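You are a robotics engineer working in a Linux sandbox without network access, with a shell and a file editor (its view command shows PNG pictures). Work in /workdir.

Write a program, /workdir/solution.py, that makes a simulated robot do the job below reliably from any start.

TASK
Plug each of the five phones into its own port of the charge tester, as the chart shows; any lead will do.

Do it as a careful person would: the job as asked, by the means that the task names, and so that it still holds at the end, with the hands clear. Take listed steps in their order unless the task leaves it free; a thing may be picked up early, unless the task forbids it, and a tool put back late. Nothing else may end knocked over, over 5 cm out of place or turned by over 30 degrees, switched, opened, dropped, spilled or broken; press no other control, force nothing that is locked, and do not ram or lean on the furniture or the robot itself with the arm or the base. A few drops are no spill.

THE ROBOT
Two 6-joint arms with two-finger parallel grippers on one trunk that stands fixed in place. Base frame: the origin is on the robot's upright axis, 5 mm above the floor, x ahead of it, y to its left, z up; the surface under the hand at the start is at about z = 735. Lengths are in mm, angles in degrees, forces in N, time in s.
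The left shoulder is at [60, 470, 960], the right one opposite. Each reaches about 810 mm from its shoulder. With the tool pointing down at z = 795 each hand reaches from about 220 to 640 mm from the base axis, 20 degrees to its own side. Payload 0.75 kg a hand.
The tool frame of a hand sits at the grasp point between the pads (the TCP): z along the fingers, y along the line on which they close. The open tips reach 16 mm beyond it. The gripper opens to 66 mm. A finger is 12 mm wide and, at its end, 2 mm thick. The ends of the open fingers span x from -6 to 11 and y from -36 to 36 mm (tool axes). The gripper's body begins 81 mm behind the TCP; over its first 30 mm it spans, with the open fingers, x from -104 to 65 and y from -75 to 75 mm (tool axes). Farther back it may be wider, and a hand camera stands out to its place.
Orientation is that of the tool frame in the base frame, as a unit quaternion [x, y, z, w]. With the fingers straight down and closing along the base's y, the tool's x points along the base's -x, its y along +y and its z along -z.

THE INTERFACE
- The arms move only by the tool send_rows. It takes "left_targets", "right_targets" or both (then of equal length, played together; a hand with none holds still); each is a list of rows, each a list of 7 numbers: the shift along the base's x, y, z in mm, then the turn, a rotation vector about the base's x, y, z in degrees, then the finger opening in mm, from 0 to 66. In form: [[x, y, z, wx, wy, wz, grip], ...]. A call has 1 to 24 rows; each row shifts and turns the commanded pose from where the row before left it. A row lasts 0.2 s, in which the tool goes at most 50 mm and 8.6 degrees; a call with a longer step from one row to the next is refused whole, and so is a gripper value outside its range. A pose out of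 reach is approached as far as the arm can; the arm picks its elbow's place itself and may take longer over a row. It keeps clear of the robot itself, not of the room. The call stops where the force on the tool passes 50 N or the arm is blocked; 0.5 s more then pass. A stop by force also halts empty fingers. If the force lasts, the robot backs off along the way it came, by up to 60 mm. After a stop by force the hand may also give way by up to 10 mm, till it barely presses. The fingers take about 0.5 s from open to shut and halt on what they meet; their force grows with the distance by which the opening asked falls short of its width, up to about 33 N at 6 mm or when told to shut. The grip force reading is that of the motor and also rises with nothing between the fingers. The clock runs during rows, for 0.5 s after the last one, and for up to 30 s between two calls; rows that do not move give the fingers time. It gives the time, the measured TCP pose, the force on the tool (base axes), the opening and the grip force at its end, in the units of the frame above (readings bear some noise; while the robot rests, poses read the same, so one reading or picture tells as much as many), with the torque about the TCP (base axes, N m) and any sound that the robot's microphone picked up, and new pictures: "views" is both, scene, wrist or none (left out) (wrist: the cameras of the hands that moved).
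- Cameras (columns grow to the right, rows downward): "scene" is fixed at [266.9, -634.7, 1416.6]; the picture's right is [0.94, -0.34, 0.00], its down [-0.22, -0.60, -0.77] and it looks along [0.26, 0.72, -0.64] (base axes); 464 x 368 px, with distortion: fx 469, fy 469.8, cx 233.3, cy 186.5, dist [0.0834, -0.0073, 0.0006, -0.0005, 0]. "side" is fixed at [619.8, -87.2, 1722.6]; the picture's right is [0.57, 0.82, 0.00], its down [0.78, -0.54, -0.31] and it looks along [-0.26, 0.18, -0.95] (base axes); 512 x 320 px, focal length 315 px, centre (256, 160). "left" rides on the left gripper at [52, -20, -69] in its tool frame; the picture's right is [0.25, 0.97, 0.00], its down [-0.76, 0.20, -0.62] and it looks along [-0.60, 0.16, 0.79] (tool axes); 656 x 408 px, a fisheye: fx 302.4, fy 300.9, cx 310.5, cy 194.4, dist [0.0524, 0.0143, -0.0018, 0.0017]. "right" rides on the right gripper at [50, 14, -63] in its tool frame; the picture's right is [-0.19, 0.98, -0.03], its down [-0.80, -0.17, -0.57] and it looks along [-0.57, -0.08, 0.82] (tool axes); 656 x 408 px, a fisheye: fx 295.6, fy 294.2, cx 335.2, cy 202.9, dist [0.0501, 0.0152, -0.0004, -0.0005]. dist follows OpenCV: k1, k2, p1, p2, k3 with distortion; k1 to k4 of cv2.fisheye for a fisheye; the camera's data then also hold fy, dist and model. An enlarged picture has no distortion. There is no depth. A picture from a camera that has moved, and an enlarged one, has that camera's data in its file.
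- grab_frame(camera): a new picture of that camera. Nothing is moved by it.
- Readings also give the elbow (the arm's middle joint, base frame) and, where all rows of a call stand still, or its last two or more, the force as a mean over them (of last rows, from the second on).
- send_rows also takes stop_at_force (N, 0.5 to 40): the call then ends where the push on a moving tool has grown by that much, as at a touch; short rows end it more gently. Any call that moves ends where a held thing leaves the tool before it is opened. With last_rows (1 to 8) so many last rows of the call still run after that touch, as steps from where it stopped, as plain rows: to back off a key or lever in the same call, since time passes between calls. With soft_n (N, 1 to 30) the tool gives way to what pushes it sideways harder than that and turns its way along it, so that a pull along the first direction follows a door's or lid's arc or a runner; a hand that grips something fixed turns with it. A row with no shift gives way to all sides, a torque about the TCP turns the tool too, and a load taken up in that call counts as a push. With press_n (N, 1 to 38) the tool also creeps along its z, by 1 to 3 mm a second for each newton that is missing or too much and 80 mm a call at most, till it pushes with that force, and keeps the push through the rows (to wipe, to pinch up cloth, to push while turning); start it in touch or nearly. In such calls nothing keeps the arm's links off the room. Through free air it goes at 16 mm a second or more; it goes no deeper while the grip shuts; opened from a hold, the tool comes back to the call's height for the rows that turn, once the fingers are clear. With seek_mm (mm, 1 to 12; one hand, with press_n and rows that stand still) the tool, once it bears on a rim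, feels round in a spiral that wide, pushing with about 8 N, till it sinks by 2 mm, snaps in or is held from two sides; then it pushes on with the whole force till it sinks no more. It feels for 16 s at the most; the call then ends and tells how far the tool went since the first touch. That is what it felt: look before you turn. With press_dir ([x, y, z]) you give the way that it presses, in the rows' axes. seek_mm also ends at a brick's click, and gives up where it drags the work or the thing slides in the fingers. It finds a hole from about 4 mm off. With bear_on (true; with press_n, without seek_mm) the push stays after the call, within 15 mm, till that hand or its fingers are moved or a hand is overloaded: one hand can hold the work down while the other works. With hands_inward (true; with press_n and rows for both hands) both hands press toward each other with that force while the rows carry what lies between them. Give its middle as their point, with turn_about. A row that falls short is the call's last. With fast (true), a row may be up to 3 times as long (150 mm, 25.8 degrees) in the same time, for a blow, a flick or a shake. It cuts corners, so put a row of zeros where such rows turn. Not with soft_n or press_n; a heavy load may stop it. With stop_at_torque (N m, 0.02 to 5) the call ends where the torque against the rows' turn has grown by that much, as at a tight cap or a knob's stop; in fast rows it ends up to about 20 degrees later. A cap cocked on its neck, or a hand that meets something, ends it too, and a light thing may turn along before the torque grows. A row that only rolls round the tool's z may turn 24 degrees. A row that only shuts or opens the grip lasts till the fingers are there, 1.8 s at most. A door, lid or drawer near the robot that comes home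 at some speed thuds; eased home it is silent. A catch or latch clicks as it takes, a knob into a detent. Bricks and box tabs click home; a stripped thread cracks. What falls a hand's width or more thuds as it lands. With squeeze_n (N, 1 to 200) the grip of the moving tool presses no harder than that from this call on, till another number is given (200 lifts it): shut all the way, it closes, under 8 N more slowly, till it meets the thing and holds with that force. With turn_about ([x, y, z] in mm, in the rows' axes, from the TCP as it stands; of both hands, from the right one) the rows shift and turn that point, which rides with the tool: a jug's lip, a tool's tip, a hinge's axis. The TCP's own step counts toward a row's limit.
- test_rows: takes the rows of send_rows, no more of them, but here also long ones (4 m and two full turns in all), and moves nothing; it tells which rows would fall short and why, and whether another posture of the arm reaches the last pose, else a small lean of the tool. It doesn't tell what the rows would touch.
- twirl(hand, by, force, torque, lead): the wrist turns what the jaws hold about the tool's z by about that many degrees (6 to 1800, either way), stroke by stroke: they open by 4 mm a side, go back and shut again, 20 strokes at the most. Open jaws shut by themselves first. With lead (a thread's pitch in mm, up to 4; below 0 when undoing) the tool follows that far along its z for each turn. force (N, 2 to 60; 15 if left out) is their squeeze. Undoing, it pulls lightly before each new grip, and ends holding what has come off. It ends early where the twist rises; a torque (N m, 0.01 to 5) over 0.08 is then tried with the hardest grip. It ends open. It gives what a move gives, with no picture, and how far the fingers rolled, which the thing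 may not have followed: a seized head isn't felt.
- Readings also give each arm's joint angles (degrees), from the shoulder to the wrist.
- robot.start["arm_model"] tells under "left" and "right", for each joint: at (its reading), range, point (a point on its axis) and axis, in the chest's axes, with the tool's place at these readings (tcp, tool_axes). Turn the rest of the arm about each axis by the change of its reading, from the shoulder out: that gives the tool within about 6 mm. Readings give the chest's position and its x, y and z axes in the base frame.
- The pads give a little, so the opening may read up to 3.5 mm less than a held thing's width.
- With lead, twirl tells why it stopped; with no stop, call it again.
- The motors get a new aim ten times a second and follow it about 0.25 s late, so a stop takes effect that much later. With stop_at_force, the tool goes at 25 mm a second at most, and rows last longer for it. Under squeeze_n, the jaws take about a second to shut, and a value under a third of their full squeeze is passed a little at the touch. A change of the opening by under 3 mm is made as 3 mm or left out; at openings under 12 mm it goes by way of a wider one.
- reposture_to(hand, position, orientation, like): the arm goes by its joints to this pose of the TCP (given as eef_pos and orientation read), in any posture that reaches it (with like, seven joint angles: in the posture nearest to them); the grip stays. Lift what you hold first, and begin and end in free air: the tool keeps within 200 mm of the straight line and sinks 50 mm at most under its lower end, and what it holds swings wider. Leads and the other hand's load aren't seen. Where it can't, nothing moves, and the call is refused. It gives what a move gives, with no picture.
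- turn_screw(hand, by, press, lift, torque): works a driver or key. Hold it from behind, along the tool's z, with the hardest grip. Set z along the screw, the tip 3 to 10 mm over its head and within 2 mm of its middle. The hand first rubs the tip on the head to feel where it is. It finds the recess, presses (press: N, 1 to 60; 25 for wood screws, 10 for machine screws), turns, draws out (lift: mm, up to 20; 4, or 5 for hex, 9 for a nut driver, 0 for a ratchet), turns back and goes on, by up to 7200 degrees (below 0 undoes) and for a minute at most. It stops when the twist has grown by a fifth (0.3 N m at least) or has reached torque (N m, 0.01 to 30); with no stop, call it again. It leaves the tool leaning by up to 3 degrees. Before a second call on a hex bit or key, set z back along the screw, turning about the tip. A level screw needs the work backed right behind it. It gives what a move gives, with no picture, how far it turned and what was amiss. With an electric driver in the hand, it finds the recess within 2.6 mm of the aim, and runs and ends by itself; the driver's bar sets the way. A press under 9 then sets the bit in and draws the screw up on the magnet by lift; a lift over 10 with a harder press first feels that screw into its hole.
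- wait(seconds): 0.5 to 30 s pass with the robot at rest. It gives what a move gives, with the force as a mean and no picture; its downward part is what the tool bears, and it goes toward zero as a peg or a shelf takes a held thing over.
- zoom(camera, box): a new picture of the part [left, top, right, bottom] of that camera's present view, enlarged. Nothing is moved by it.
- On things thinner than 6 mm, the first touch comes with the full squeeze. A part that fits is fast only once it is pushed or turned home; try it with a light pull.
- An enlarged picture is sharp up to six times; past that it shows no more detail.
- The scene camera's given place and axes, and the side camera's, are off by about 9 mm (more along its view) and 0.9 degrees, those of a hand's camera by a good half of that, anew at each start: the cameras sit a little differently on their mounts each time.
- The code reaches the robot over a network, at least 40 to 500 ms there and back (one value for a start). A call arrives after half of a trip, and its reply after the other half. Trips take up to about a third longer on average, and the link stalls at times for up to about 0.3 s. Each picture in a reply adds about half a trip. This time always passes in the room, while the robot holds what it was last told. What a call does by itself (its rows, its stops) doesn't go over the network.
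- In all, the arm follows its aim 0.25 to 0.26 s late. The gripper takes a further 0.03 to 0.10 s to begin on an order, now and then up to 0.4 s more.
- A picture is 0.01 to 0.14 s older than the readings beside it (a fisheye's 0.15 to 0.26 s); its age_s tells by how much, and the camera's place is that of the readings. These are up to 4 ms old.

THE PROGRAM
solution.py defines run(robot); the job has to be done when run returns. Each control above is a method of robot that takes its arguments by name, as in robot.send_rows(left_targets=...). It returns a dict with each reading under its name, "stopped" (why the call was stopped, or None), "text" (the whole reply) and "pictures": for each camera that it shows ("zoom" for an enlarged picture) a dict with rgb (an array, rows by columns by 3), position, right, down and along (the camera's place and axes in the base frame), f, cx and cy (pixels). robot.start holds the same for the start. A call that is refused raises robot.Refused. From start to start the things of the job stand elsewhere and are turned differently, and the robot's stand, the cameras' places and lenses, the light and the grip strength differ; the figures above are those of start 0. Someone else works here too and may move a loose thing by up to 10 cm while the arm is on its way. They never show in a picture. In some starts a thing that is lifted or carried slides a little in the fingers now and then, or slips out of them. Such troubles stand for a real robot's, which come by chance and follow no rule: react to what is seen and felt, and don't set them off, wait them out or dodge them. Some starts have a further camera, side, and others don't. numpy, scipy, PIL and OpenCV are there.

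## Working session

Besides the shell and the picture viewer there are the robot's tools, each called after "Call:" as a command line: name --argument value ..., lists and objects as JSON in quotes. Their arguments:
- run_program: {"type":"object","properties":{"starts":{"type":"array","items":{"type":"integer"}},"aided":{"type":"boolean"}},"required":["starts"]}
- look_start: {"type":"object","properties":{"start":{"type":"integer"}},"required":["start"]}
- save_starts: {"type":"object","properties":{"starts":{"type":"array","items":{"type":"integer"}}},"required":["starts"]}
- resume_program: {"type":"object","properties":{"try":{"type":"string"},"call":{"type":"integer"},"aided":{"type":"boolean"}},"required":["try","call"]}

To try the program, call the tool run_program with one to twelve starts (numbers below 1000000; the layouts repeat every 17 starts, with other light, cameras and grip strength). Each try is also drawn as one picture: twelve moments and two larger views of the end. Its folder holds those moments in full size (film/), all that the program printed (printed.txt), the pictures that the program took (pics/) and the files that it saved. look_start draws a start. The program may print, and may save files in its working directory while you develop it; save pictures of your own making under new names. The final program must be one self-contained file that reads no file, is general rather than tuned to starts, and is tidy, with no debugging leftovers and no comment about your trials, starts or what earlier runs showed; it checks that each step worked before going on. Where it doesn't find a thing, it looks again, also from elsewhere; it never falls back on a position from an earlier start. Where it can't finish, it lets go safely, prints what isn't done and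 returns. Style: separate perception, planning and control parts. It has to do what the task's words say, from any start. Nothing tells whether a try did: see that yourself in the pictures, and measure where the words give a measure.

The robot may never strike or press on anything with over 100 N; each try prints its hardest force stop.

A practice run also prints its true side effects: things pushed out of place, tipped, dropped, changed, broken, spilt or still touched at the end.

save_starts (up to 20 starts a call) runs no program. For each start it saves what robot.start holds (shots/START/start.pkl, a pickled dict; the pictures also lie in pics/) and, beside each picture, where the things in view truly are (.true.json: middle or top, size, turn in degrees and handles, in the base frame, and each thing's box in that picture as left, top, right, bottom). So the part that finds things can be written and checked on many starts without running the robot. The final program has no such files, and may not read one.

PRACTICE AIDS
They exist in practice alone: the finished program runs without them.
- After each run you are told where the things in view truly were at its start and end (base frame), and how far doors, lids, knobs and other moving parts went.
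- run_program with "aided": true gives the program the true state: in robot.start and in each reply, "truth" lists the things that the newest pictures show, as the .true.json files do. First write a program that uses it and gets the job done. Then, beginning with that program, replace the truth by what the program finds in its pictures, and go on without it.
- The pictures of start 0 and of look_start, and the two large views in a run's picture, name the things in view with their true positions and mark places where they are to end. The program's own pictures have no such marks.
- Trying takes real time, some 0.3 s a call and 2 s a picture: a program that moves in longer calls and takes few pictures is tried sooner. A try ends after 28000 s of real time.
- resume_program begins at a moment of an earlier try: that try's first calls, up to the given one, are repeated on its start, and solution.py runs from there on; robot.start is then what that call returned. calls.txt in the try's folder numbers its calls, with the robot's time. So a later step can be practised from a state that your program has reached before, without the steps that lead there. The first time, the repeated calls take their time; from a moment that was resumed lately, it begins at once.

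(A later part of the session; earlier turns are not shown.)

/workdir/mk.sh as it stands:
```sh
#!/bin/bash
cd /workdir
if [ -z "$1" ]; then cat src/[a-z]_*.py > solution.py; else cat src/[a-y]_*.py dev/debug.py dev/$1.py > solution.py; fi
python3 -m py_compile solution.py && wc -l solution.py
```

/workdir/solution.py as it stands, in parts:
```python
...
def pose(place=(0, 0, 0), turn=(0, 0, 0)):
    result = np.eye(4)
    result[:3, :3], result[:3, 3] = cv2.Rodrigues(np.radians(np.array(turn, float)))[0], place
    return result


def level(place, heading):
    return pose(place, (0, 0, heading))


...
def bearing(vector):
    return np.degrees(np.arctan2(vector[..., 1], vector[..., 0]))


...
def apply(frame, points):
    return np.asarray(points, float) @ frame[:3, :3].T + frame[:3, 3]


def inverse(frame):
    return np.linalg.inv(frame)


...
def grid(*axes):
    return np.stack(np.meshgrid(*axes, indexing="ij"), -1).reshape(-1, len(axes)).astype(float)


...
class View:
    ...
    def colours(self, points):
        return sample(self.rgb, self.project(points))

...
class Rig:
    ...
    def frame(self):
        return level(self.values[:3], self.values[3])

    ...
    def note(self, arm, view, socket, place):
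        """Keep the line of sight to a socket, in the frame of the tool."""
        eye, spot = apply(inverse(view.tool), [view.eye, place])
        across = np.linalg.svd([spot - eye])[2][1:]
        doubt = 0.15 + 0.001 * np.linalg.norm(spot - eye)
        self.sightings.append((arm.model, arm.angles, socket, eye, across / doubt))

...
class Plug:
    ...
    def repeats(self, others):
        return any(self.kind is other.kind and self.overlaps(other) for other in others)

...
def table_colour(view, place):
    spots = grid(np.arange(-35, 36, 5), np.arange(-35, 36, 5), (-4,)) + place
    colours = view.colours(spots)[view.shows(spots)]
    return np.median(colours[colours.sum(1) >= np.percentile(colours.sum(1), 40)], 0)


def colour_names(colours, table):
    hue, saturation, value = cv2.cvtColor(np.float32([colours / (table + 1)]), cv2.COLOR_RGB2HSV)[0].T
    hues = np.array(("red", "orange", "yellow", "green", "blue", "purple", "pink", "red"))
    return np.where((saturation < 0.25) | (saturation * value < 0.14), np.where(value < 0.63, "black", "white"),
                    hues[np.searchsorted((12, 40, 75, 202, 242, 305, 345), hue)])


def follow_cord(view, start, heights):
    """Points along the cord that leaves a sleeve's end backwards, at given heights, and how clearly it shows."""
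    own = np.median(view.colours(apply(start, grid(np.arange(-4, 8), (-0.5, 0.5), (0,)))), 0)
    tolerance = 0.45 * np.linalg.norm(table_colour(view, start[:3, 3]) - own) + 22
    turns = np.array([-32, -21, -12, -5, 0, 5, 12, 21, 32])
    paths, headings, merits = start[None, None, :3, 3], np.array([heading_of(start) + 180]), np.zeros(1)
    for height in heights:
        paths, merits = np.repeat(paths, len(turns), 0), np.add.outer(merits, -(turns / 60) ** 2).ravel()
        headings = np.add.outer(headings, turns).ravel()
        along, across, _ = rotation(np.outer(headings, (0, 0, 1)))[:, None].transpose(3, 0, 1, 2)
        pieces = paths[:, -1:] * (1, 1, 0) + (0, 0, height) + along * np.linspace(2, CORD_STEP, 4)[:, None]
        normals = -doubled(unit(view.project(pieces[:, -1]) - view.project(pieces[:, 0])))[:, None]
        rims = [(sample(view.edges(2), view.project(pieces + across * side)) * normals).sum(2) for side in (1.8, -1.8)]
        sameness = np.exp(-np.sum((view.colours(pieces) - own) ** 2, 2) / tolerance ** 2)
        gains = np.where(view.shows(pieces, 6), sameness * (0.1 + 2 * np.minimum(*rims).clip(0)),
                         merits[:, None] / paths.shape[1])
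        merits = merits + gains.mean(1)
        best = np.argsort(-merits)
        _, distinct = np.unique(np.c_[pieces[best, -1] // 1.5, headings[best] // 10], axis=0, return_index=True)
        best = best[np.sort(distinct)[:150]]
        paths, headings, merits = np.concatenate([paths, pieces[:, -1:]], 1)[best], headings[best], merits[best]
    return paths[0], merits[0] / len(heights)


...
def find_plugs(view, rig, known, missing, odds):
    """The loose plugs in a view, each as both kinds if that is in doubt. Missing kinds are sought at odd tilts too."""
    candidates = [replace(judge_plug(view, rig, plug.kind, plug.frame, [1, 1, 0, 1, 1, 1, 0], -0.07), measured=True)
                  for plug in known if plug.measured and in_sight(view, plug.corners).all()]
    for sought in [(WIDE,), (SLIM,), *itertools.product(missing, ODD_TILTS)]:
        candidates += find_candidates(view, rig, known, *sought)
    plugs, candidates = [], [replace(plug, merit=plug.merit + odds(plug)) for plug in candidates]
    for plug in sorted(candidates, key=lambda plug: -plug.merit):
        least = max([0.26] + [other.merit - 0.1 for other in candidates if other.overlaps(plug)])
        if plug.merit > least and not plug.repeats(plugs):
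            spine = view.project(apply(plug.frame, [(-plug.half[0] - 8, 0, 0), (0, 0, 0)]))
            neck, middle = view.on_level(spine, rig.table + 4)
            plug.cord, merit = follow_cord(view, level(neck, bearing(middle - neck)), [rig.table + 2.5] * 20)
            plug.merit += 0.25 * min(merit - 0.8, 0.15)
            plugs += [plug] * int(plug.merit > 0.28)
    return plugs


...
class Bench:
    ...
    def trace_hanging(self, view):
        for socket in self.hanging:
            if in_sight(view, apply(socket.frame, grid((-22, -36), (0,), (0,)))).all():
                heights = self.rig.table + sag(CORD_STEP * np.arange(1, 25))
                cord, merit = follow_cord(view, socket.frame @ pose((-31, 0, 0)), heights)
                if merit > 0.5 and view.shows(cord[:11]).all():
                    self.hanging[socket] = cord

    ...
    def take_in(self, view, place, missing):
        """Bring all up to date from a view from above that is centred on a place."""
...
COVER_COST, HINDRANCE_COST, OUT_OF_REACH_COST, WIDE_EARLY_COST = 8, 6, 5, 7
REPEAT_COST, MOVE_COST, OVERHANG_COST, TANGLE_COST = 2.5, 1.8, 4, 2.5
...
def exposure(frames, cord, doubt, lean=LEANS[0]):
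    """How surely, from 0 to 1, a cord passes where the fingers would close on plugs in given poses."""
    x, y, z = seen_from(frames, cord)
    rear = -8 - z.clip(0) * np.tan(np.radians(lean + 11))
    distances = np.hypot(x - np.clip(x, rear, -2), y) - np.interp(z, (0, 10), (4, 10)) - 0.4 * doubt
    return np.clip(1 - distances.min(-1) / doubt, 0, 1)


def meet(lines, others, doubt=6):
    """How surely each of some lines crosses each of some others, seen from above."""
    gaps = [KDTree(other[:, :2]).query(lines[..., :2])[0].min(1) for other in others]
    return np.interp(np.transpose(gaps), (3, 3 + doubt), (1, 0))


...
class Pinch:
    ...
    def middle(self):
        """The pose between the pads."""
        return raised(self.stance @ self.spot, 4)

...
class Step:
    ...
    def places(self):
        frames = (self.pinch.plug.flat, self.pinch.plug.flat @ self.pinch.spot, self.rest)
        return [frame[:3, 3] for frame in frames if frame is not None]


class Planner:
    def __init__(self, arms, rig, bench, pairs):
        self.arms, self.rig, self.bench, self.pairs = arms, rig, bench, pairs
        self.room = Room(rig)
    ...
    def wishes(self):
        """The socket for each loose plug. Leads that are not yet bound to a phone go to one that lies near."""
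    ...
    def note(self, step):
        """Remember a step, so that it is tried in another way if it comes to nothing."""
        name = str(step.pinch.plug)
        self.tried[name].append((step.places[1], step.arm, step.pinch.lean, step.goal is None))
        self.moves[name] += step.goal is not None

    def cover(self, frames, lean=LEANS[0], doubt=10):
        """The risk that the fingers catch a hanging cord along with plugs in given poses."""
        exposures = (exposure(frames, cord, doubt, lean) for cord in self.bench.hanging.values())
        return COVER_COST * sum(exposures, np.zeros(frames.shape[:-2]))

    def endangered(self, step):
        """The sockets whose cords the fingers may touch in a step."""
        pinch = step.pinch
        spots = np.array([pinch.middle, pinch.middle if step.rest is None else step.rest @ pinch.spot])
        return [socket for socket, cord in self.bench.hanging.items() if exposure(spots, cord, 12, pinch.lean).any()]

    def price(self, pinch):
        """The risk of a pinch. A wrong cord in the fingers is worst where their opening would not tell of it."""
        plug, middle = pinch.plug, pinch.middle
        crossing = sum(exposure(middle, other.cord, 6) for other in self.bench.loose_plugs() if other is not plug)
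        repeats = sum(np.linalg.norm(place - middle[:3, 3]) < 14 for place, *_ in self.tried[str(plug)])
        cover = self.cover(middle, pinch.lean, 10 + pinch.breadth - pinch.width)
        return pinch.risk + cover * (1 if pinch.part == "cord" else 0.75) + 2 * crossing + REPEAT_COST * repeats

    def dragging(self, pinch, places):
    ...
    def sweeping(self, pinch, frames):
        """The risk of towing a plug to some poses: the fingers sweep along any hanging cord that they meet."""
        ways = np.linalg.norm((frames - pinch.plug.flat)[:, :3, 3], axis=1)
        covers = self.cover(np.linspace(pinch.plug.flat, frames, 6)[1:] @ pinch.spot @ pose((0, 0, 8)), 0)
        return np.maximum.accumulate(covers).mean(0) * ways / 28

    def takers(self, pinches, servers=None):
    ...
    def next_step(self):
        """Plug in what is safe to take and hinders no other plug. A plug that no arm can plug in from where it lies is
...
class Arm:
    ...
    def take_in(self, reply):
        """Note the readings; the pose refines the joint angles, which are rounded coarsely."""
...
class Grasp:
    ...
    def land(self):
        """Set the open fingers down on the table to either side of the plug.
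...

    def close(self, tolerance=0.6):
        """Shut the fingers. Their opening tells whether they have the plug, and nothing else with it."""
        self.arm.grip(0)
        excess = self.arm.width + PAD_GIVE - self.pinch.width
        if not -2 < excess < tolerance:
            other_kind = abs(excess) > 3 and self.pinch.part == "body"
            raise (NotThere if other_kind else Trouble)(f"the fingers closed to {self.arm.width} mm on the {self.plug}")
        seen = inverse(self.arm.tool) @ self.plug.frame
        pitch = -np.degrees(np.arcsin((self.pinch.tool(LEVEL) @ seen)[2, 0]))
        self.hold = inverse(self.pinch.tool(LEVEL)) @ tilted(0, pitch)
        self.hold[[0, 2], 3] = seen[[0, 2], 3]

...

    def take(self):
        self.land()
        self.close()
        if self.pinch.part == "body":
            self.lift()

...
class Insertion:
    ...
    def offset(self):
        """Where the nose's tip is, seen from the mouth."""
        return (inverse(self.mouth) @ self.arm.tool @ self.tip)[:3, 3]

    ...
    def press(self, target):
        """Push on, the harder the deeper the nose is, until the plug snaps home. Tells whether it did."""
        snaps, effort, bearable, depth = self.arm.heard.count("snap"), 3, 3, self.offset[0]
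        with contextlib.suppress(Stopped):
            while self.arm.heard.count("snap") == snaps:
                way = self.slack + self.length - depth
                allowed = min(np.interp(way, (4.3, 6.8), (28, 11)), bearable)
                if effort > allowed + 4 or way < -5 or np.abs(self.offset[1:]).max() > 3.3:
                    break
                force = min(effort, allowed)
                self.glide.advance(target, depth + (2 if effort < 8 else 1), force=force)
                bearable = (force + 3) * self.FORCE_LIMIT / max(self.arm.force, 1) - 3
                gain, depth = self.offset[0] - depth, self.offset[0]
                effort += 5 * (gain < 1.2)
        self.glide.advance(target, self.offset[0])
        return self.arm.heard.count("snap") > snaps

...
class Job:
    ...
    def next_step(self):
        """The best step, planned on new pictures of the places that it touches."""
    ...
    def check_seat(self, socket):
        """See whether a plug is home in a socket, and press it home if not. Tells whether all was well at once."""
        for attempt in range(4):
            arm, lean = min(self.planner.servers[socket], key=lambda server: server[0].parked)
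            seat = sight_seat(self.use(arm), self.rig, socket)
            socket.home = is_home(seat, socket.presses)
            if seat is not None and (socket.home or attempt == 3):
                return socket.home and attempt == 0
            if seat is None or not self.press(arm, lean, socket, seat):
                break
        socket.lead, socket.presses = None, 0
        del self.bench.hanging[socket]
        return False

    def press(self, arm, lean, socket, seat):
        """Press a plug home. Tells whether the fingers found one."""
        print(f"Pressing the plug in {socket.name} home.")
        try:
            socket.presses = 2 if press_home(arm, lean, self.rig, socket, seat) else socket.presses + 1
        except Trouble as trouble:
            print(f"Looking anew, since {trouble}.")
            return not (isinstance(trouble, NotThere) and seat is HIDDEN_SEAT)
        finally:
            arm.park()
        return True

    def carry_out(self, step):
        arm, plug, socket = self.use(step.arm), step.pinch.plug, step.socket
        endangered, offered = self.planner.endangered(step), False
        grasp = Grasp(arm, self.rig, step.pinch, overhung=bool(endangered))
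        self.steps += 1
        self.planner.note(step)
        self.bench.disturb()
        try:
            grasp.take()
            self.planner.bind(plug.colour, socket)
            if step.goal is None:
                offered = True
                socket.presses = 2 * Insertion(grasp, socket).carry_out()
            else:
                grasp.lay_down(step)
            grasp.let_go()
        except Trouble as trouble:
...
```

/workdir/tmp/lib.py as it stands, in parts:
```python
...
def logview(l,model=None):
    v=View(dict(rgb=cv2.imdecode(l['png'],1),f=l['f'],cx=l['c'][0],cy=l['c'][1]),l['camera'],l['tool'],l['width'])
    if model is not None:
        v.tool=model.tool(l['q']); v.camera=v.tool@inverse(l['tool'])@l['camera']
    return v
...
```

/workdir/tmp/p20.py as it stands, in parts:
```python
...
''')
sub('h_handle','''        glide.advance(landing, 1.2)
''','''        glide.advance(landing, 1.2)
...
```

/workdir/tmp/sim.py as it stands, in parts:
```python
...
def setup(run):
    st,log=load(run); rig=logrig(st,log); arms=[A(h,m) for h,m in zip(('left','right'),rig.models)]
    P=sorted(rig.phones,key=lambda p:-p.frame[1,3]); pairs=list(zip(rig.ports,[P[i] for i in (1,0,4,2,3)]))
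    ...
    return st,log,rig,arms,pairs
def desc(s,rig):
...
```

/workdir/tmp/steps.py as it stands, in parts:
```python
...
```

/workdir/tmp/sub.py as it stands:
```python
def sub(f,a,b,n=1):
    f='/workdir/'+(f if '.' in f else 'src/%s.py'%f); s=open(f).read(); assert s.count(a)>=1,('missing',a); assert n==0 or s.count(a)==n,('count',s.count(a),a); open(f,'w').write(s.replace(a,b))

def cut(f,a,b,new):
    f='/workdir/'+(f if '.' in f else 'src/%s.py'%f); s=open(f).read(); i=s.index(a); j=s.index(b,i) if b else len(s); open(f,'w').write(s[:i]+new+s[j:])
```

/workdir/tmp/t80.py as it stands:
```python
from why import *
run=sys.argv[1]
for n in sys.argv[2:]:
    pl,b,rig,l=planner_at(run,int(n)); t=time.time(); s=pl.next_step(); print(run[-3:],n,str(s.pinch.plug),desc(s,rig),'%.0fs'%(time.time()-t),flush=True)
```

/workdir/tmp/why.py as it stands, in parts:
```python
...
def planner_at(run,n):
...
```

```bash
cd /workdir/tmp && cat > p21.py <<'E'
from sub import *
sub('d_find','''def follow_cord(view, start, heights):''','''def follow_cord(view, start, heights, colour):''')
sub('d_find','''    own = np.median(view.colours(apply(start, grid(np.arange(-4, 8), (-0.5, 0.5), (0,)))), 0)
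    tolerance = 0.45 * np.linalg.norm(table_colour(view, start[:3, 3]) - own) + 22
''','''    table, sleeve = table_colour(view, start[:3, 3]), view.colours(apply(start, grid(range(-4, 22), (-0.5, 0.5), (0,))))
    own = np.median(sleeve[np.argsort(colour_names(sleeve, table) != colour, kind="stable")[:24]], 0)
    tolerance = 0.45 * np.linalg.norm(table - own) + 22
''')
sub('d_find','''            plug.cord, merit = follow_cord(view, level(neck, bearing(middle - neck)), [rig.table + 2.5] * 20)
''','''            start = level(neck, bearing(middle - neck))
            plug.cord, merit = follow_cord(view, start, [rig.table + 2.5] * 20, plug.colour)
''')
sub('d_find','''pose((-31, 0, 0)), heights)''','''pose((-31, 0, 0)), heights, socket.lead)''')
sub('e_plan','''        """The risk of towing a plug to some poses: the fingers sweep along any hanging cord that they meet."""
''','''        """The risk of towing a plug to some poses: the fingers take along any hanging cord that they catch or meet."""
''')
sub('e_plan','''        return np.maximum.accumulate(covers).mean(0) * ways / 28
''','''        caught = sum(exposure(pinch.middle, cord[10:], 5) for cord in self.bench.hanging.values())
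        return (np.maximum.accumulate(covers).mean(0) + COVER_COST * caught) * ways / 28
''')
sub('e_plan','''        repeats = sum(np.linalg.norm(place - middle[:3, 3]) < 14 for place, *_ in self.tried[str(plug)])
        cover = self.cover(middle, pinch.lean, 10 + pinch.breadth - pinch.width)
        return pinch.risk + cover * (1 if pinch.part == "cord" else 0.75) + 2 * crossing + REPEAT_COST * repeats
''','''        cover = self.cover(middle, pinch.lean, 10 + pinch.breadth - pinch.width) * (1 if pinch.part == "cord" else 0.75)
        return pinch.risk + cover + 2 * crossing + REPEAT_COST * self.repeats(pinch)
''')
sub('e_plan','''    def cover(self, frames,''','''    def repeats(self, pinch):
        return sum(np.linalg.norm(place - pinch.middle[:3, 3]) < 14 for place, *_ in self.tried[str(pinch.plug)])

    def cover(self, frames,''')
sub('e_plan','''        return [frame[:3, 3] for frame in frames if frame is not None]
''','''        return [frame[:3, 3] for frame in frames if frame is not None]

    def __str__(self):
        where = f"to {self.socket.name}" if self.goal is None else f"by its {self.pinch.part} to a better place"
        return f"Taking the {self.pinch.plug} {where}."
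''')
sub('h_handle','''    def close(self, tolerance=0.6):''','''    def close(self, tolerance):''')
sub('h_handle','''    def take(self):
        self.land()
        self.close()
''','''    def take(self, repeats):
        """A plug that feels a little too wide time after time holds no cord with it, but is canted by its own."""
        self.land()
        self.close(tolerance=min(0.6 + 0.2 * repeats, 1.5))
''')
sub('h_handle','''np.abs(self.offset[1:]).max() > 3.3:''','''np.abs(self.offset[1:]).max() > 3.3 + max(-depth, 0) / 5:''')
sub('i_job','''            arm, lean = min(self.planner.servers[socket], key=lambda server: server[0].parked)
''','''            arm = min((arm for arm, _ in self.planner.servers[socket]), key=lambda arm: arm.parked)
''')
sub('i_job','''self.press(arm, lean, socket, seat)''','''self.press(arm, socket, seat)''')
sub('i_job','''    def press(self, arm, lean, socket, seat):
        """Press a plug home. Tells whether the fingers found one."""
''','''    def press(self, arm, socket, seat):
        """Press a plug home. Tells whether the fingers found one."""
        lean = np.median([lean for server, lean in self.planner.servers[socket] if server is arm])
''')
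sub('i_job','''        endangered, offered = self.planner.endangered(step), False
''','''        endangered, repeats, offered = self.planner.endangered(step), self.planner.repeats(step.pinch), False
''')
sub('i_job','''        self.steps += 1
        self.planner.note(step)
''','''        print(step)
        self.steps += 1
        self.planner.note(step)
''')
sub('i_job','''grasp.take()''','''grasp.take(repeats)''')
E
python3 p21.py && python3 -c "import lib"
cat > t115.py <<'E'
from why import *
st,log,rig0,arms,pairs=setup('036_start236'); pl,b,rig,l=planner_at('036_start236',14); R=lambda p: apply(inverse(rig.frame),p)[...,:2].round().astype(int).tolist()
s=pl.next_step(); print(desc(s,rig), s)
x=[x for x in log if x['kind']=='view' and x['index']==113][0]; b.take_in(logview(x),x['place'],[])
for p in pl.wishes(): print(p,'%.2f'%p.merit,R(p.place),p.perched,R(p.cord[::3]))
b.candidates=[p for p in b.candidates if p.colour=='purple']; s=pl.next_step(); print(desc(s,rig))
E
(python3 t115.py > o1.txt 2>&1 & python3 t80.py 036_start232 12 14 26 > o2.txt 2>&1; wait; cat o1.txt o2.txt); cd ..; ./mk.sh; awk 'length>120{print FILENAME": "FNR}' src/*.py; head -40 solution.py; grep -n -i "truth\|start [0-9]\|trial\|debug\|open(" solution.py
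```

```text
purple wide      (-30,-135,-41) l cord@-129 lean 12 gaps [16. 16.] cost 34.9 -> REST(-48,-132,-41) Taking the purple wide plug by its cord to a better place.
purple wide plug 0.54 [-31, -136] False [[-46, -122], [-64, -107], [-85, -94], [-107, -86], [-131, -85], [-154, -91], [-177, -98]]
purple wide      (-30,-135,-41) r cord@-118 lean 12 gaps [16. 16.] cost 2.7 -> REST(-52,-165,-41)
232 12 blue wide plug blue wide        (-161,108,-47) r body@0 lean 22 gaps [ 4. 16.] cost 5.9 -> REST(-190,33,-74) 2s
232 14 white wide plug white wide       (-182,371,113) l body@-3 lean 22 gaps [16. 16.] cost 7.4 -> REST(-134,273,54) 1s
232 26 white wide plug white wide       (-148,11,-91) r body@-3 lean 28 gaps [16. 16.] cost 1.5 -> port 2 0s
2407 solution.py
"""Plug five phones into the ports of a charge tester, as its chart shows.

Lengths are in mm, angles in degrees and forces in N. A pose is a 4 x 4 matrix. The x axis of a plug's or a
socket's pose points the way in which the plug goes in, and its z axis points up.
"""
import collections
import contextlib
import functools
import itertools
from dataclasses import dataclass, replace

import cv2
import numpy as np
from scipy.ndimage import maximum_filter
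from scipy.optimize import least_squares, linear_sum_assignment
from scipy.spatial import ConvexHull, KDTree
from scipy.spatial.transform import Rotation


class Trouble(Exception):
    """A step did not work."""


class Stopped(Trouble):
    """An arm did not follow its rows to their end."""


class NotThere(Trouble):
    """A closer look does not show what was seen from afar."""


# ======================================================================================================================
# Geometry
# ======================================================================================================================

def unit(v):
    return v / (np.linalg.norm(v, axis=-1, keepdims=True) + 1e-12)


def rotation(vector):
```

```bash
cd /workdir && ./mk.sh && rm -rf src_v12 && cp -r src src_v12 && cp solution.py final_v12.py && python3 -c "
import ast,builtins,sys
src=open('solution.py').read(); t=ast.parse(src); import solution as m
names={n.id for n in ast.walk(t) if isinstance(n,ast.Name) and isinstance(n.ctx,ast.Load)}; attrs={n.attr for n in ast.walk(t) if isinstance(n,ast.Attribute) and isinstance(n.ctx,ast.Load)}
stored={n.id for n in ast.walk(t) if isinstance(n,ast.Name) and isinstance(n.ctx,ast.Store)}|{a.arg for a in ast.walk(t) if isinstance(a,ast.arg)}|{n.name for n in ast.walk(t) if isinstance(n,(ast.FunctionDef,ast.ClassDef,ast.ExceptHandler))}
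print('undefined',[n for n in names if n not in stored and not hasattr(m,n) and not hasattr(builtins,n)])
print('unused',[n for n in stored if n and n not in names and n not in attrs and not n.startswith('_')])
"
```

```text
2407 solution.py
undefined []
unused []
```

Call:
run_program --starts '[245,246,247,248,249,250,251,252,253,254,255,256]'

```text
start 245: the program ran to its end; ended at 1111 s after 528 calls; force stops 0; side effects: none; picture: runs/037_start245/film.png
truly, at the start (base frame, mm): white charging lead middle [346.0, 316.0, 747.0]; wide lead plug middle [428.0, 361.0, 747.0], turned -36.0 degrees; slim lead plug middle [465.0, 373.0, 747.0], turned -50.0 degrees; blue charging lead middle [330.0, 158.0, 745.0]; wide lead plug middle [408.0, 234.0, 747.0], turned -63.0 degrees; slim lead plug middle [469.0, 201.0, 747.0], turned -97.0 degrees; black charging lead middle [343.0, 67.0, 746.0]; wide lead plug middle [431.0, 133.0, 747.0], turned -108.0 degrees; slim lead plug middle [475.0, 97.0, 747.0], turned -87.0 degrees; teal charging lead middle [348.0, 25.0, 745.0]; wide lead plug middle [473.0, 77.0, 747.0], turned -91.0 degrees; slim lead plug middle [480.0, 6.0, 747.0], turned -91.0 degrees; purple charging lead middle [376.0, -40.0, 746.0]; wide lead plug middle [502.0, -45.0, 747.0], turned -84.0 degrees; slim lead plug middle [504.0, -19.0, 747.0], turned -97.0 degrees; cased phone middle [588.0, 410.0, 783.0], turned -88.0 degrees
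truly, at the end (base frame, mm): white charging lead middle [420.0, 266.0, 765.0]; wide lead plug middle [511.0, 140.0, 785.0], turned -89.0 degrees; slim lead plug middle [506.0, 406.0, 782.0], turned -85.0 degrees; blue charging lead middle [401.0, 238.0, 763.0]; wide lead plug middle [510.0, 173.0, 785.0], turned -89.0 degrees; slim lead plug middle [509.0, 326.0, 782.0], turned -88.0 degrees; black charging lead middle [404.0, 152.0, 760.0]; wide lead plug middle [513.0, 75.0, 785.0], turned -88.0 degrees; slim lead plug middle [511.0, 246.0, 782.0], turned -85.0 degrees; teal charging lead middle [393.0, -9.0, 760.0]; wide lead plug middle [515.0, 43.0, 785.0], turned -88.0 degrees; slim lead plug middle [523.0, -29.0, 782.0], turned -88.0 degrees; purple charging lead middle [437.0, -8.0, 771.0]; wide lead plug middle [512.0, 108.0, 785.0], turned -88.0 degrees; slim lead plug middle [526.0, -108.0, 783.0], turned -90.0 degrees; screenless phone middle [518.0, -357.0, 760.0], turned -110.0 degrees
Taking the white wide plug by its body to a better place.
Taking the white slim plug to the phone for port 2.
Taking the purple slim plug to the phone for port 3.
Taking the green slim plug to the phone for port 5.
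Taking the blue wide plug by its body to a better place.
Taking the blue slim plug to the phone for port 1.
Taking the black slim plug to the phone for port 4.
Taking the green wide plug to port 5.
Taking the black wide plug to port 4.
Taking the white wide plug to port 2.
Taking the blue wide plug by its cord to a better place.
Taking the blue wide plug to port 1.
Taking the purple wide plug by its cord to a better place.
Taking the purple wide plug by its body to a better place.
Taking the purple wide plug to port 3.
All five phones are plugged in.

start 246: the program ran to its end; ended at 1078 s after 543 calls; force stops 1, the hardest at 50 N; side effects: none; picture: runs/037_start246/film.png
truly, at the start (base frame, mm): white charging lead middle [345.0, 259.0, 750.0]; wide lead plug middle [423.0, 368.0, 752.0], turned -45.0 degrees; slim lead plug middle [452.0, 334.0, 751.0], turned -45.0 degrees; blue charging lead middle [329.0, 250.0, 752.0]; wide lead plug middle [458.0, 253.0, 752.0], turned -59.0 degrees; slim lead plug middle [441.0, 194.0, 751.0], turned -104.0 degrees; black charging lead middle [283.0, 98.0, 750.0]; wide lead plug middle [409.0, 165.0, 752.0], turned -67.0 degrees; slim lead plug middle [400.0, 119.0, 751.0], turned -67.0 degrees; teal charging lead middle [336.0, 31.0, 750.0]; wide lead plug middle [456.0, 89.0, 752.0], turned -74.0 degrees; slim lead plug middle [466.0, 46.0, 751.0], turned -74.0 degrees; purple charging lead middle [296.0, 22.0, 752.0]; wide lead plug middle [429.0, 58.0, 752.0], turned -82.0 degrees; slim lead plug middle [421.0, 3.0, 752.0], turned -92.0 degrees; cased phone middle [604.0, 5.0, 788.0], turned -82.0 degrees
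truly, at the end (base frame, mm): white charging lead middle [389.0, 283.0, 772.0]; wide lead plug middle [492.0, 160.0, 791.0], turned -83.0 degrees; slim lead plug middle [462.0, 424.0, 788.0], turned -81.0 degrees; blue charging lead middle [369.0, 260.0, 767.0]; wide lead plug middle [487.0, 193.0, 791.0], turned -82.0 degrees; slim lead plug middle [473.0, 344.0, 787.0], turned -82.0 degrees; black charging lead middle [384.0, 169.0, 768.0]; wide lead plug middle [501.0, 94.0, 791.0], turned -83.0 degrees; slim lead plug middle [484.0, 264.0, 787.0], turned -81.0 degrees; teal charging lead middle [393.0, -10.0, 767.0]; wide lead plug middle [505.0, 61.0, 792.0], turned -83.0 degrees; slim lead plug middle [522.0, -7.0, 787.0], turned -82.0 degrees; purple charging lead middle [399.0, 0.0, 767.0]; wide lead plug middle [495.0, 127.0, 791.0], turned -81.0 degrees; slim lead plug middle [534.0, -87.0, 787.0], turned -83.0 degrees; cased phone middle [544.0, 436.0, 788.0], turned -82.0 degrees
Taking the purple slim plug to the phone for port 3.
Taking the green slim plug to the phone for port 5.
Taking the white wide plug by its body to a better place.
Taking the white slim plug to the phone for port 2.
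Taking the blue slim plug to the phone for port 1.
Taking the blue wide plug by its body to a better place.
Taking the black slim plug to the phone for port 4.
Taking the green wide plug by its body to a better place.
Taking the purple wide plug to port 3.
Taking the green wide plug to port 5.
Taking the black wide plug to port 4.
Taking the white wide plug to port 2.
Taking the blue wide plug by its cord to a better place.
Taking the blue wide plug to port 1.
All five phones are plugged in.

start 247: the program ran to its end; ended at 1438 s after 581 calls; force stops 0; side effects: none; picture: runs/037_start247/film.png
truly, at the start (base frame, mm): white charging lead middle [294.0, 201.0, 743.0]; wide lead plug middle [389.0, 187.0, 743.0], turned -128.0 degrees; slim lead plug middle [431.0, 178.0, 744.0], turned -128.0 degrees; blue charging lead middle [373.0, 78.0, 741.0]; wide lead plug middle [510.0, 75.0, 743.0], turned -83.0 degrees; slim lead plug middle [456.0, -12.0, 743.0], turned -159.0 degrees; black charging lead middle [292.0, -30.0, 743.0]; wide lead plug middle [412.0, 51.0, 747.0], turned -29.0 degrees; slim lead plug middle [410.0, -71.0, 743.0], turned -104.0 degrees; teal charging lead middle [306.0, -117.0, 742.0]; wide lead plug middle [449.0, -83.0, 743.0], turned -71.0 degrees; slim lead plug middle [408.0, -186.0, 743.0], turned -104.0 degrees; purple charging lead middle [327.0, -289.0, 741.0]; wide lead plug middle [443.0, -215.0, 743.0], turned -58.0 degrees; slim lead plug middle [456.0, -315.0, 743.0], turned -100.0 degrees; cased phone middle [606.0, 67.0, 778.0], turned -94.0 degrees
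truly, at the end (base frame, mm): white charging lead middle [439.0, 106.0, 762.0]; wide lead plug middle [515.0, -34.0, 779.0], turned -94.0 degrees; slim lead plug middle [537.0, 233.0, 778.0], turned -94.0 degrees; blue charging lead middle [417.0, 91.0, 755.0]; wide lead plug middle [517.0, -3.0, 779.0], turned -95.0 degrees; slim lead plug middle [531.0, 154.0, 778.0], turned -95.0 degrees; black charging lead middle [425.0, -22.0, 760.0]; wide lead plug middle [510.0, -96.0, 779.0], turned -92.0 degrees; slim lead plug middle [525.0, 73.0, 778.0], turned -93.0 degrees; teal charging lead middle [388.0, -128.0, 756.0]; wide lead plug middle [508.0, -126.0, 779.0], turned -95.0 degrees; slim lead plug middle [504.0, -201.0, 778.0], turned -94.0 degrees; purple charging lead middle [389.0, -164.0, 759.0]; wide lead plug middle [513.0, -65.0, 779.0], turned -94.0 degrees; slim lead plug middle [497.0, -281.0, 778.0], turned -95.0 degrees; screenless phone middle [425.0, -573.0, 756.0], turned -85.0 degrees
Taking the purple slim plug to the phone for port 3.
Taking the purple wide plug by its body to a better place.
Taking the green slim plug to the phone for port 5.
Taking the white slim plug to the phone for port 2.
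Taking the blue slim plug to the phone for port 1.
Taking the black wide plug by its body to a better place.
Taking the blue wide plug by its body to a better place.
Taking the black slim plug to the phone for port 4.
Taking the green wide plug to port 5.
Taking the black wide plug to port 4.
Taking the blue wide plug to port 1.
Taking the purple wide plug to port 3.
Taking the white wide plug by its body to a better place.
Taking the white wide plug by its body to a better place.
Pressing the plug in the phone for port 2 home.
Taking the white wide plug to port 2.
All five phones are plugged in.

start 248: the program ran to its end; ended at 1396 s after 669 calls; force stops 0; side effects: none; picture: runs/037_start248/film.png
truly, at the start (base frame, mm): white charging lead middle [370.0, 162.0, 749.0]; wide lead plug middle [426.0, 78.0, 750.0], turned -86.0 degrees; slim lead plug middle [452.0, 64.0, 750.0], turned -170.0 degrees; blue charging lead middle [356.0, -29.0, 748.0]; wide lead plug middle [488.0, 6.0, 750.0], turned -98.0 degrees; slim lead plug middle [476.0, -42.0, 749.0], turned -66.0 degrees; black charging lead middle [285.0, -162.0, 748.0]; wide lead plug middle [395.0, -126.0, 750.0], turned -85.0 degrees; slim lead plug middle [415.0, -152.0, 750.0], turned -82.0 degrees; teal charging lead middle [304.0, -219.0, 749.0]; wide lead plug middle [437.0, -204.0, 750.0], turned -95.0 degrees; slim lead plug middle [430.0, -248.0, 749.0], turned -93.0 degrees; purple charging lead middle [317.0, -291.0, 750.0]; wide lead plug middle [431.0, -293.0, 750.0], turned -98.0 degrees; slim lead plug middle [451.0, -315.0, 749.0], turned -73.0 degrees; cased phone middle [541.0, -326.0, 785.0], turned -102.0 degrees
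truly, at the end (base frame, mm): white charging lead middle [434.0, 7.0, 768.0]; wide lead plug middle [490.0, -142.0, 789.0], turned -102.0 degrees; slim lead plug middle [550.0, 117.0, 785.0], turned -100.0 degrees; blue charging lead middle [407.0, -7.0, 764.0]; wide lead plug middle [495.0, -110.0, 789.0], turned -102.0 degrees; slim lead plug middle [533.0, 38.0, 785.0], turned -101.0 degrees; black charging lead middle [393.0, -109.0, 763.0]; wide lead plug middle [476.0, -206.0, 789.0], turned -103.0 degrees; slim lead plug middle [517.0, -40.0, 785.0], turned -101.0 degrees; teal charging lead middle [367.0, -213.0, 765.0]; wide lead plug middle [470.0, -238.0, 788.0], turned -102.0 degrees; slim lead plug middle [461.0, -309.0, 785.0], turned -102.0 degrees; purple charging lead middle [352.0, -256.0, 766.0]; wide lead plug middle [483.0, -174.0, 789.0], turned -102.0 degrees; slim lead plug middle [445.0, -387.0, 785.0], turned -103.0 degrees; cased phone middle [525.0, -404.0, 785.0], turned -102.0 degrees
Taking the white slim plug to the phone for port 2.
Taking the purple slim plug by its cord to a better place.
Taking the purple slim plug to the phone for port 3.
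Taking the purple wide plug by its body to a better place.
Taking the green slim plug to the phone for port 5.
Taking the green wide plug to port 5.
Taking the blue slim plug by its body to a better place.
Taking the black slim plug to the phone for port 4.
Trying anew, since the right arm cannot reach.
Taking the black slim plug to the phone for port 4.
Taking the black wide plug to port 4.
Taking the purple wide plug to port 3.
Taking the white wide plug by its body to a better place.
Taking the white wide plug to port 2.
Taking the blue wide plug by its body to a better place.
Taking the blue slim plug to the phone for port 1.
Taking the blue wide plug to port 1.
All five phones are plugged in.

start 249: the program ran to its end; ended at 1336 s after 559 calls; force stops 0; side effects: none; picture: runs/037_start249/film.png
truly, at the start (base frame, mm): white charging lead middle [443.0, 77.0, 746.0]; wide lead plug middle [540.0, 90.0, 747.0], turned -66.0 degrees; slim lead plug middle [573.0, 56.0, 747.0], turned -101.0 degrees; blue charging lead middle [362.0, 24.0, 745.0]; wide lead plug middle [467.0, -44.0, 747.0], turned -98.0 degrees; slim lead plug middle [459.0, -58.0, 746.0], turned -113.0 degrees; black charging lead middle [373.0, -105.0, 745.0]; wide lead plug middle [505.0, -112.0, 747.0], turned -103.0 degrees; slim lead plug middle [493.0, -155.0, 746.0], turned -103.0 degrees; teal charging lead middle [369.0, -223.0, 746.0]; wide lead plug middle [475.0, -174.0, 747.0], turned -61.0 degrees; slim lead plug middle [511.0, -241.0, 746.0], turned -91.0 degrees; purple charging lead middle [419.0, -289.0, 745.0]; wide lead plug middle [525.0, -360.0, 747.0], turned -142.0 degrees; slim lead plug middle [469.0, -409.0, 746.0], turned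 -180.0 degrees; cased phone middle [609.0, -344.0, 782.0], turned -102.0 degrees
truly, at the end (base frame, mm): white charging lead middle [503.0, -25.0, 766.0]; wide lead plug middle [560.0, -163.0, 783.0], turned -102.0 degrees; slim lead plug middle [617.0, 99.0, 782.0], turned -101.0 degrees; blue charging lead middle [476.0, -29.0, 761.0]; wide lead plug middle [567.0, -133.0, 783.0], turned -102.0 degrees; slim lead plug middle [600.0, 20.0, 782.0], turned -100.0 degrees; black charging lead middle [460.0, -115.0, 760.0]; wide lead plug middle [548.0, -223.0, 783.0], turned -104.0 degrees; slim lead plug middle [584.0, -58.0, 782.0], turned -100.0 degrees; teal charging lead middle [418.0, -249.0, 760.0]; wide lead plug middle [541.0, -254.0, 783.0], turned -101.0 degrees; slim lead plug middle [529.0, -327.0, 782.0], turned -102.0 degrees; purple charging lead middle [419.0, -281.0, 761.0]; wide lead plug middle [554.0, -193.0, 783.0], turned -102.0 degrees; slim lead plug middle [512.0, -406.0, 782.0], turned -102.0 degrees; cased phone middle [592.0, -422.0, 782.0], turned -101.0 degrees
Taking the purple wide plug by its cord to a better place.
Taking the purple slim plug to the phone for port 3.
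Taking the green slim plug to the phone for port 5.
Taking the white wide plug by its body to a better place.
Taking the white slim plug to the phone for port 2.
Taking the blue slim plug to the phone for port 1.
Trying anew, since a finger did not get down beside the blue slim plug.
Taking the blue slim plug to the phone for port 1.
Taking the green wide plug to port 5.
Taking the purple wide plug to port 3.
Taking the blue wide plug by its body to a better place.
Taking the black slim plug to the phone for port 4.
Taking the blue wide plug by its cord to a better place.
Taking the black wide plug to port 4.
Taking the blue wide plug to port 1.
Taking the white wide plug by its body to a better place.
Taking the white wide plug to port 2.
Trying anew, since the white wide plug lies otherwise than it seemed to.
Taking the white wide plug to port 2.
All five phones are plugged in.

start 250: the program ran to its end; ended at 1468 s after 602 calls; force stops 0; side effects: none; picture: runs/037_start250/film.png
truly, at the start (base frame, mm): white charging lead middle [286.0, 121.0, 743.0]; wide lead plug middle [415.0, 152.0, 745.0], turned -75.0 degrees; slim lead plug middle [401.0, 106.0, 745.0], turned -91.0 degrees; blue charging lead middle [373.0, 15.0, 743.0]; wide lead plug middle [510.0, 46.0, 745.0], turned -63.0 degrees; slim lead plug middle [483.0, -37.0, 745.0], turned -99.0 degrees; black charging lead middle [359.0, -60.0, 743.0]; wide lead plug middle [464.0, -60.0, 745.0], turned -113.0 degrees; slim lead plug middle [501.0, -112.0, 745.0], turned -104.0 degrees; teal charging lead middle [321.0, -151.0, 743.0]; wide lead plug middle [457.0, -181.0, 745.0], turned -106.0 degrees; slim lead plug middle [412.0, -238.0, 745.0], turned -113.0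 degrees; purple charging lead middle [340.0, -369.0, 743.0]; wide lead plug middle [464.0, -319.0, 745.0], turned -59.0 degrees; slim lead plug middle [466.0, -397.0, 745.0], turned -81.0 degrees; cased phone middle [591.0, -272.0, 782.0], turned -93.0 degrees
truly, at the end (base frame, mm): white charging lead middle [434.0, 45.0, 770.0]; wide lead plug middle [517.0, -103.0, 781.0], turned -93.0 degrees; slim lead plug middle [527.0, 169.0, 782.0], turned -91.0 degrees; blue charging lead middle [409.0, 15.0, 761.0]; wide lead plug middle [517.0, -72.0, 781.0], turned -94.0 degrees; slim lead plug middle [522.0, 86.0, 782.0], turned -93.0 degrees; black charging lead middle [407.0, -75.0, 758.0]; wide lead plug middle [513.0, -164.0, 781.0], turned -93.0 degrees; slim lead plug middle [517.0, 2.0, 782.0], turned -93.0 degrees; teal charging lead middle [383.0, -232.0, 758.0]; wide lead plug middle [512.0, -194.0, 781.0], turned -93.0 degrees; slim lead plug middle [505.0, -268.0, 782.0], turned -93.0 degrees; purple charging lead middle [391.0, -236.0, 761.0]; wide lead plug middle [514.0, -134.0, 780.0], turned -91.0 degrees; slim lead plug middle [500.0, -351.0, 782.0], turned -94.0 degrees; cased phone middle [587.0, -356.0, 782.0], turned -93.0 degrees
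Taking the green slim plug to the phone for port 5.
Taking the white wide plug by its body to a better place.
Taking the white slim plug to the phone for port 2.
Taking the purple wide plug by its body to a better place.
Taking the purple slim plug to the phone for port 3.
Taking the green wide plug to port 5.
Taking the blue wide plug by its body to a better place.
Taking the blue slim plug to the phone for port 1.
Taking the black slim plug to the phone for port 4.
Taking the black wide plug to port 4.
Taking the purple wide plug to port 3.
Taking the blue wide plug by its body to a better place.
Taking the blue wide plug to port 1.
Taking the white wide plug by its body to a better place.
Taking the white wide plug to port 2.
All five phones are plugged in.

start 251: the program ran to its end; ended at 1354 s after 642 calls; force stops 0; side effects: none; picture: runs/037_start251/film.png
truly, at the start (base frame, mm): white charging lead middle [403.0, 283.0, 746.0]; wide lead plug middle [407.0, 406.0, 745.0], turned -19.0 degrees; slim lead plug middle [477.0, 402.0, 744.0], turned -39.0 degrees; blue charging lead middle [342.0, 206.0, 745.0]; wide lead plug middle [446.0, 291.0, 745.0], turned -62.0 degrees; slim lead plug middle [463.0, 251.0, 744.0], turned -64.0 degrees; black charging lead middle [317.0, 233.0, 744.0]; wide lead plug middle [449.0, 192.0, 746.0], turned -106.0 degrees; slim lead plug middle [415.0, 158.0, 745.0], turned -115.0 degrees; teal charging lead middle [309.0, 112.0, 744.0]; wide lead plug middle [451.0, 115.0, 745.0], turned -91.0 degrees; slim lead plug middle [419.0, 73.0, 744.0], turned -86.0 degrees; purple charging lead middle [374.0, -83.0, 743.0]; wide lead plug middle [510.0, -50.0, 745.0], turned -71.0 degrees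; slim lead plug middle [493.0, -84.0, 744.0], turned -77.0 degrees; cased phone middle [575.0, 327.0, 780.0], turned -86.0 degrees
truly, at the end (base frame, mm): white charging lead middle [406.0, 263.0, 763.0]; wide lead plug middle [497.0, 136.0, 785.0], turned -87.0 degrees; slim lead plug middle [490.0, 399.0, 779.0], turned -82.0 degrees; blue charging lead middle [387.0, 242.0, 755.0]; wide lead plug middle [495.0, 169.0, 785.0], turned -86.0 degrees; slim lead plug middle [495.0, 321.0, 779.0], turned -84.0 degrees; black charging lead middle [394.0, 149.0, 760.0]; wide lead plug middle [502.0, 69.0, 785.0], turned -87.0 degrees; slim lead plug middle [500.0, 242.0, 780.0], turned -86.0 degrees; teal charging lead middle [386.0, -22.0, 760.0]; wide lead plug middle [504.0, 35.0, 785.0], turned -86.0 degrees; slim lead plug middle [518.0, -35.0, 779.0], turned -86.0 degrees; purple charging lead middle [395.0, -16.0, 759.0]; wide lead plug middle [499.0, 101.0, 785.0], turned -84.0 degrees; slim lead plug middle [523.0, -112.0, 780.0], turned -87.0 degrees; silicone pad middle [504.0, -487.0, 756.0], turned -110.0 degrees
Taking the purple wide plug by its body to a better place.
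Taking the purple slim plug to the phone for port 3.
Taking the green slim plug to the phone for port 5.
Taking the white slim plug to the phone for port 2.
Taking the blue slim plug by its body to a better place.
Taking the black slim plug to the phone for port 4.
Taking the blue wide plug by its body to a better place.
Taking the green wide plug by its body to a better place.
Taking the purple wide plug to port 3.
Taking the green wide plug to port 5.
Taking the black wide plug to port 4.
Taking the blue slim plug to the phone for port 1.
Taking the blue wide plug by its cord to a better place.
Taking the white wide plug to port 2.
Taking the blue wide plug by its cord to a better place.
Taking the blue wide plug by its cord to a better place.
Trying anew, since the fingers closed to 0.0 mm on the blue wide plug.
Taking the blue wide plug by its cord to a better place.
Trying anew, since the fingers closed to 0.0 mm on the blue wide plug.
Taking the blue wide plug by its cord to a better place.
Taking the blue wide plug to port 1.
All five phones are plugged in.

start 252: the program ran to its end; ended at 3981 s after 1513 calls; force stops 0; side effects: none; picture: runs/037_start252/film.png
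truly, at the start (base frame, mm): white charging lead middle [406.0, 167.0, 751.0]; wide lead plug middle [520.0, 239.0, 753.0], turned -64.0 degrees; slim lead plug middle [538.0, 147.0, 753.0], turned -105.0 degrees; blue charging lead middle [301.0, 105.0, 751.0]; wide lead plug middle [437.0, 65.0, 753.0], turned -132.0 degrees; slim lead plug middle [402.0, 75.0, 753.0], turned -94.0 degrees; black charging lead middle [345.0, -39.0, 756.0]; wide lead plug middle [452.0, 18.0, 754.0], turned -31.0 degrees; slim lead plug middle [464.0, -34.0, 755.0], turned -110.0 degrees; teal charging lead middle [361.0, -49.0, 753.0]; wide lead plug middle [435.0, -98.0, 754.0], turned -139.0 degrees; slim lead plug middle [463.0, -174.0, 753.0], turned -136.0 degrees; purple charging lead middle [324.0, -315.0, 751.0]; wide lead plug middle [414.0, -251.0, 753.0], turned -85.0 degrees; slim lead plug middle [447.0, -252.0, 753.0], turned -65.0 degrees; cased phone middle [618.0, 55.0, 789.0], turned -96.0 degrees
truly, at the end (base frame, mm): white charging lead middle [466.0, 65.0, 775.0]; wide lead plug middle [526.0, -43.0, 788.0], turned -96.0 degrees; slim lead plug middle [552.0, 226.0, 789.0], turned -94.0 degrees; blue charging lead middle [452.0, 25.0, 773.0]; wide lead plug middle [529.0, -13.0, 788.0], turned -95.0 degrees; slim lead plug middle [544.0, 145.0, 789.0], turned -95.0 degrees; black charging lead middle [434.0, -2.0, 766.0]; wide lead plug middle [519.0, -102.0, 788.0], turned -96.0 degrees; slim lead plug middle [535.0, 64.0, 789.0], turned -96.0 degrees; teal charging lead middle [388.0, -156.0, 765.0]; wide lead plug middle [516.0, -133.0, 788.0], turned -96.0 degrees; slim lead plug middle [506.0, -208.0, 789.0], turned -96.0 degrees; purple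 charging lead middle [396.0, -168.0, 768.0]; wide lead plug middle [522.0, -73.0, 788.0], turned -96.0 degrees; slim lead plug middle [498.0, -289.0, 789.0], turned -96.0 degrees; screenless phone middle [498.0, -501.0, 765.0], turned -127.0 degrees
e plug in the phone for port 2 home.
Taking the blue wide plug to port 1.
Taking the black wide plug by its cord to a better place.
Taking the blue slim plug to the phone for port 1.
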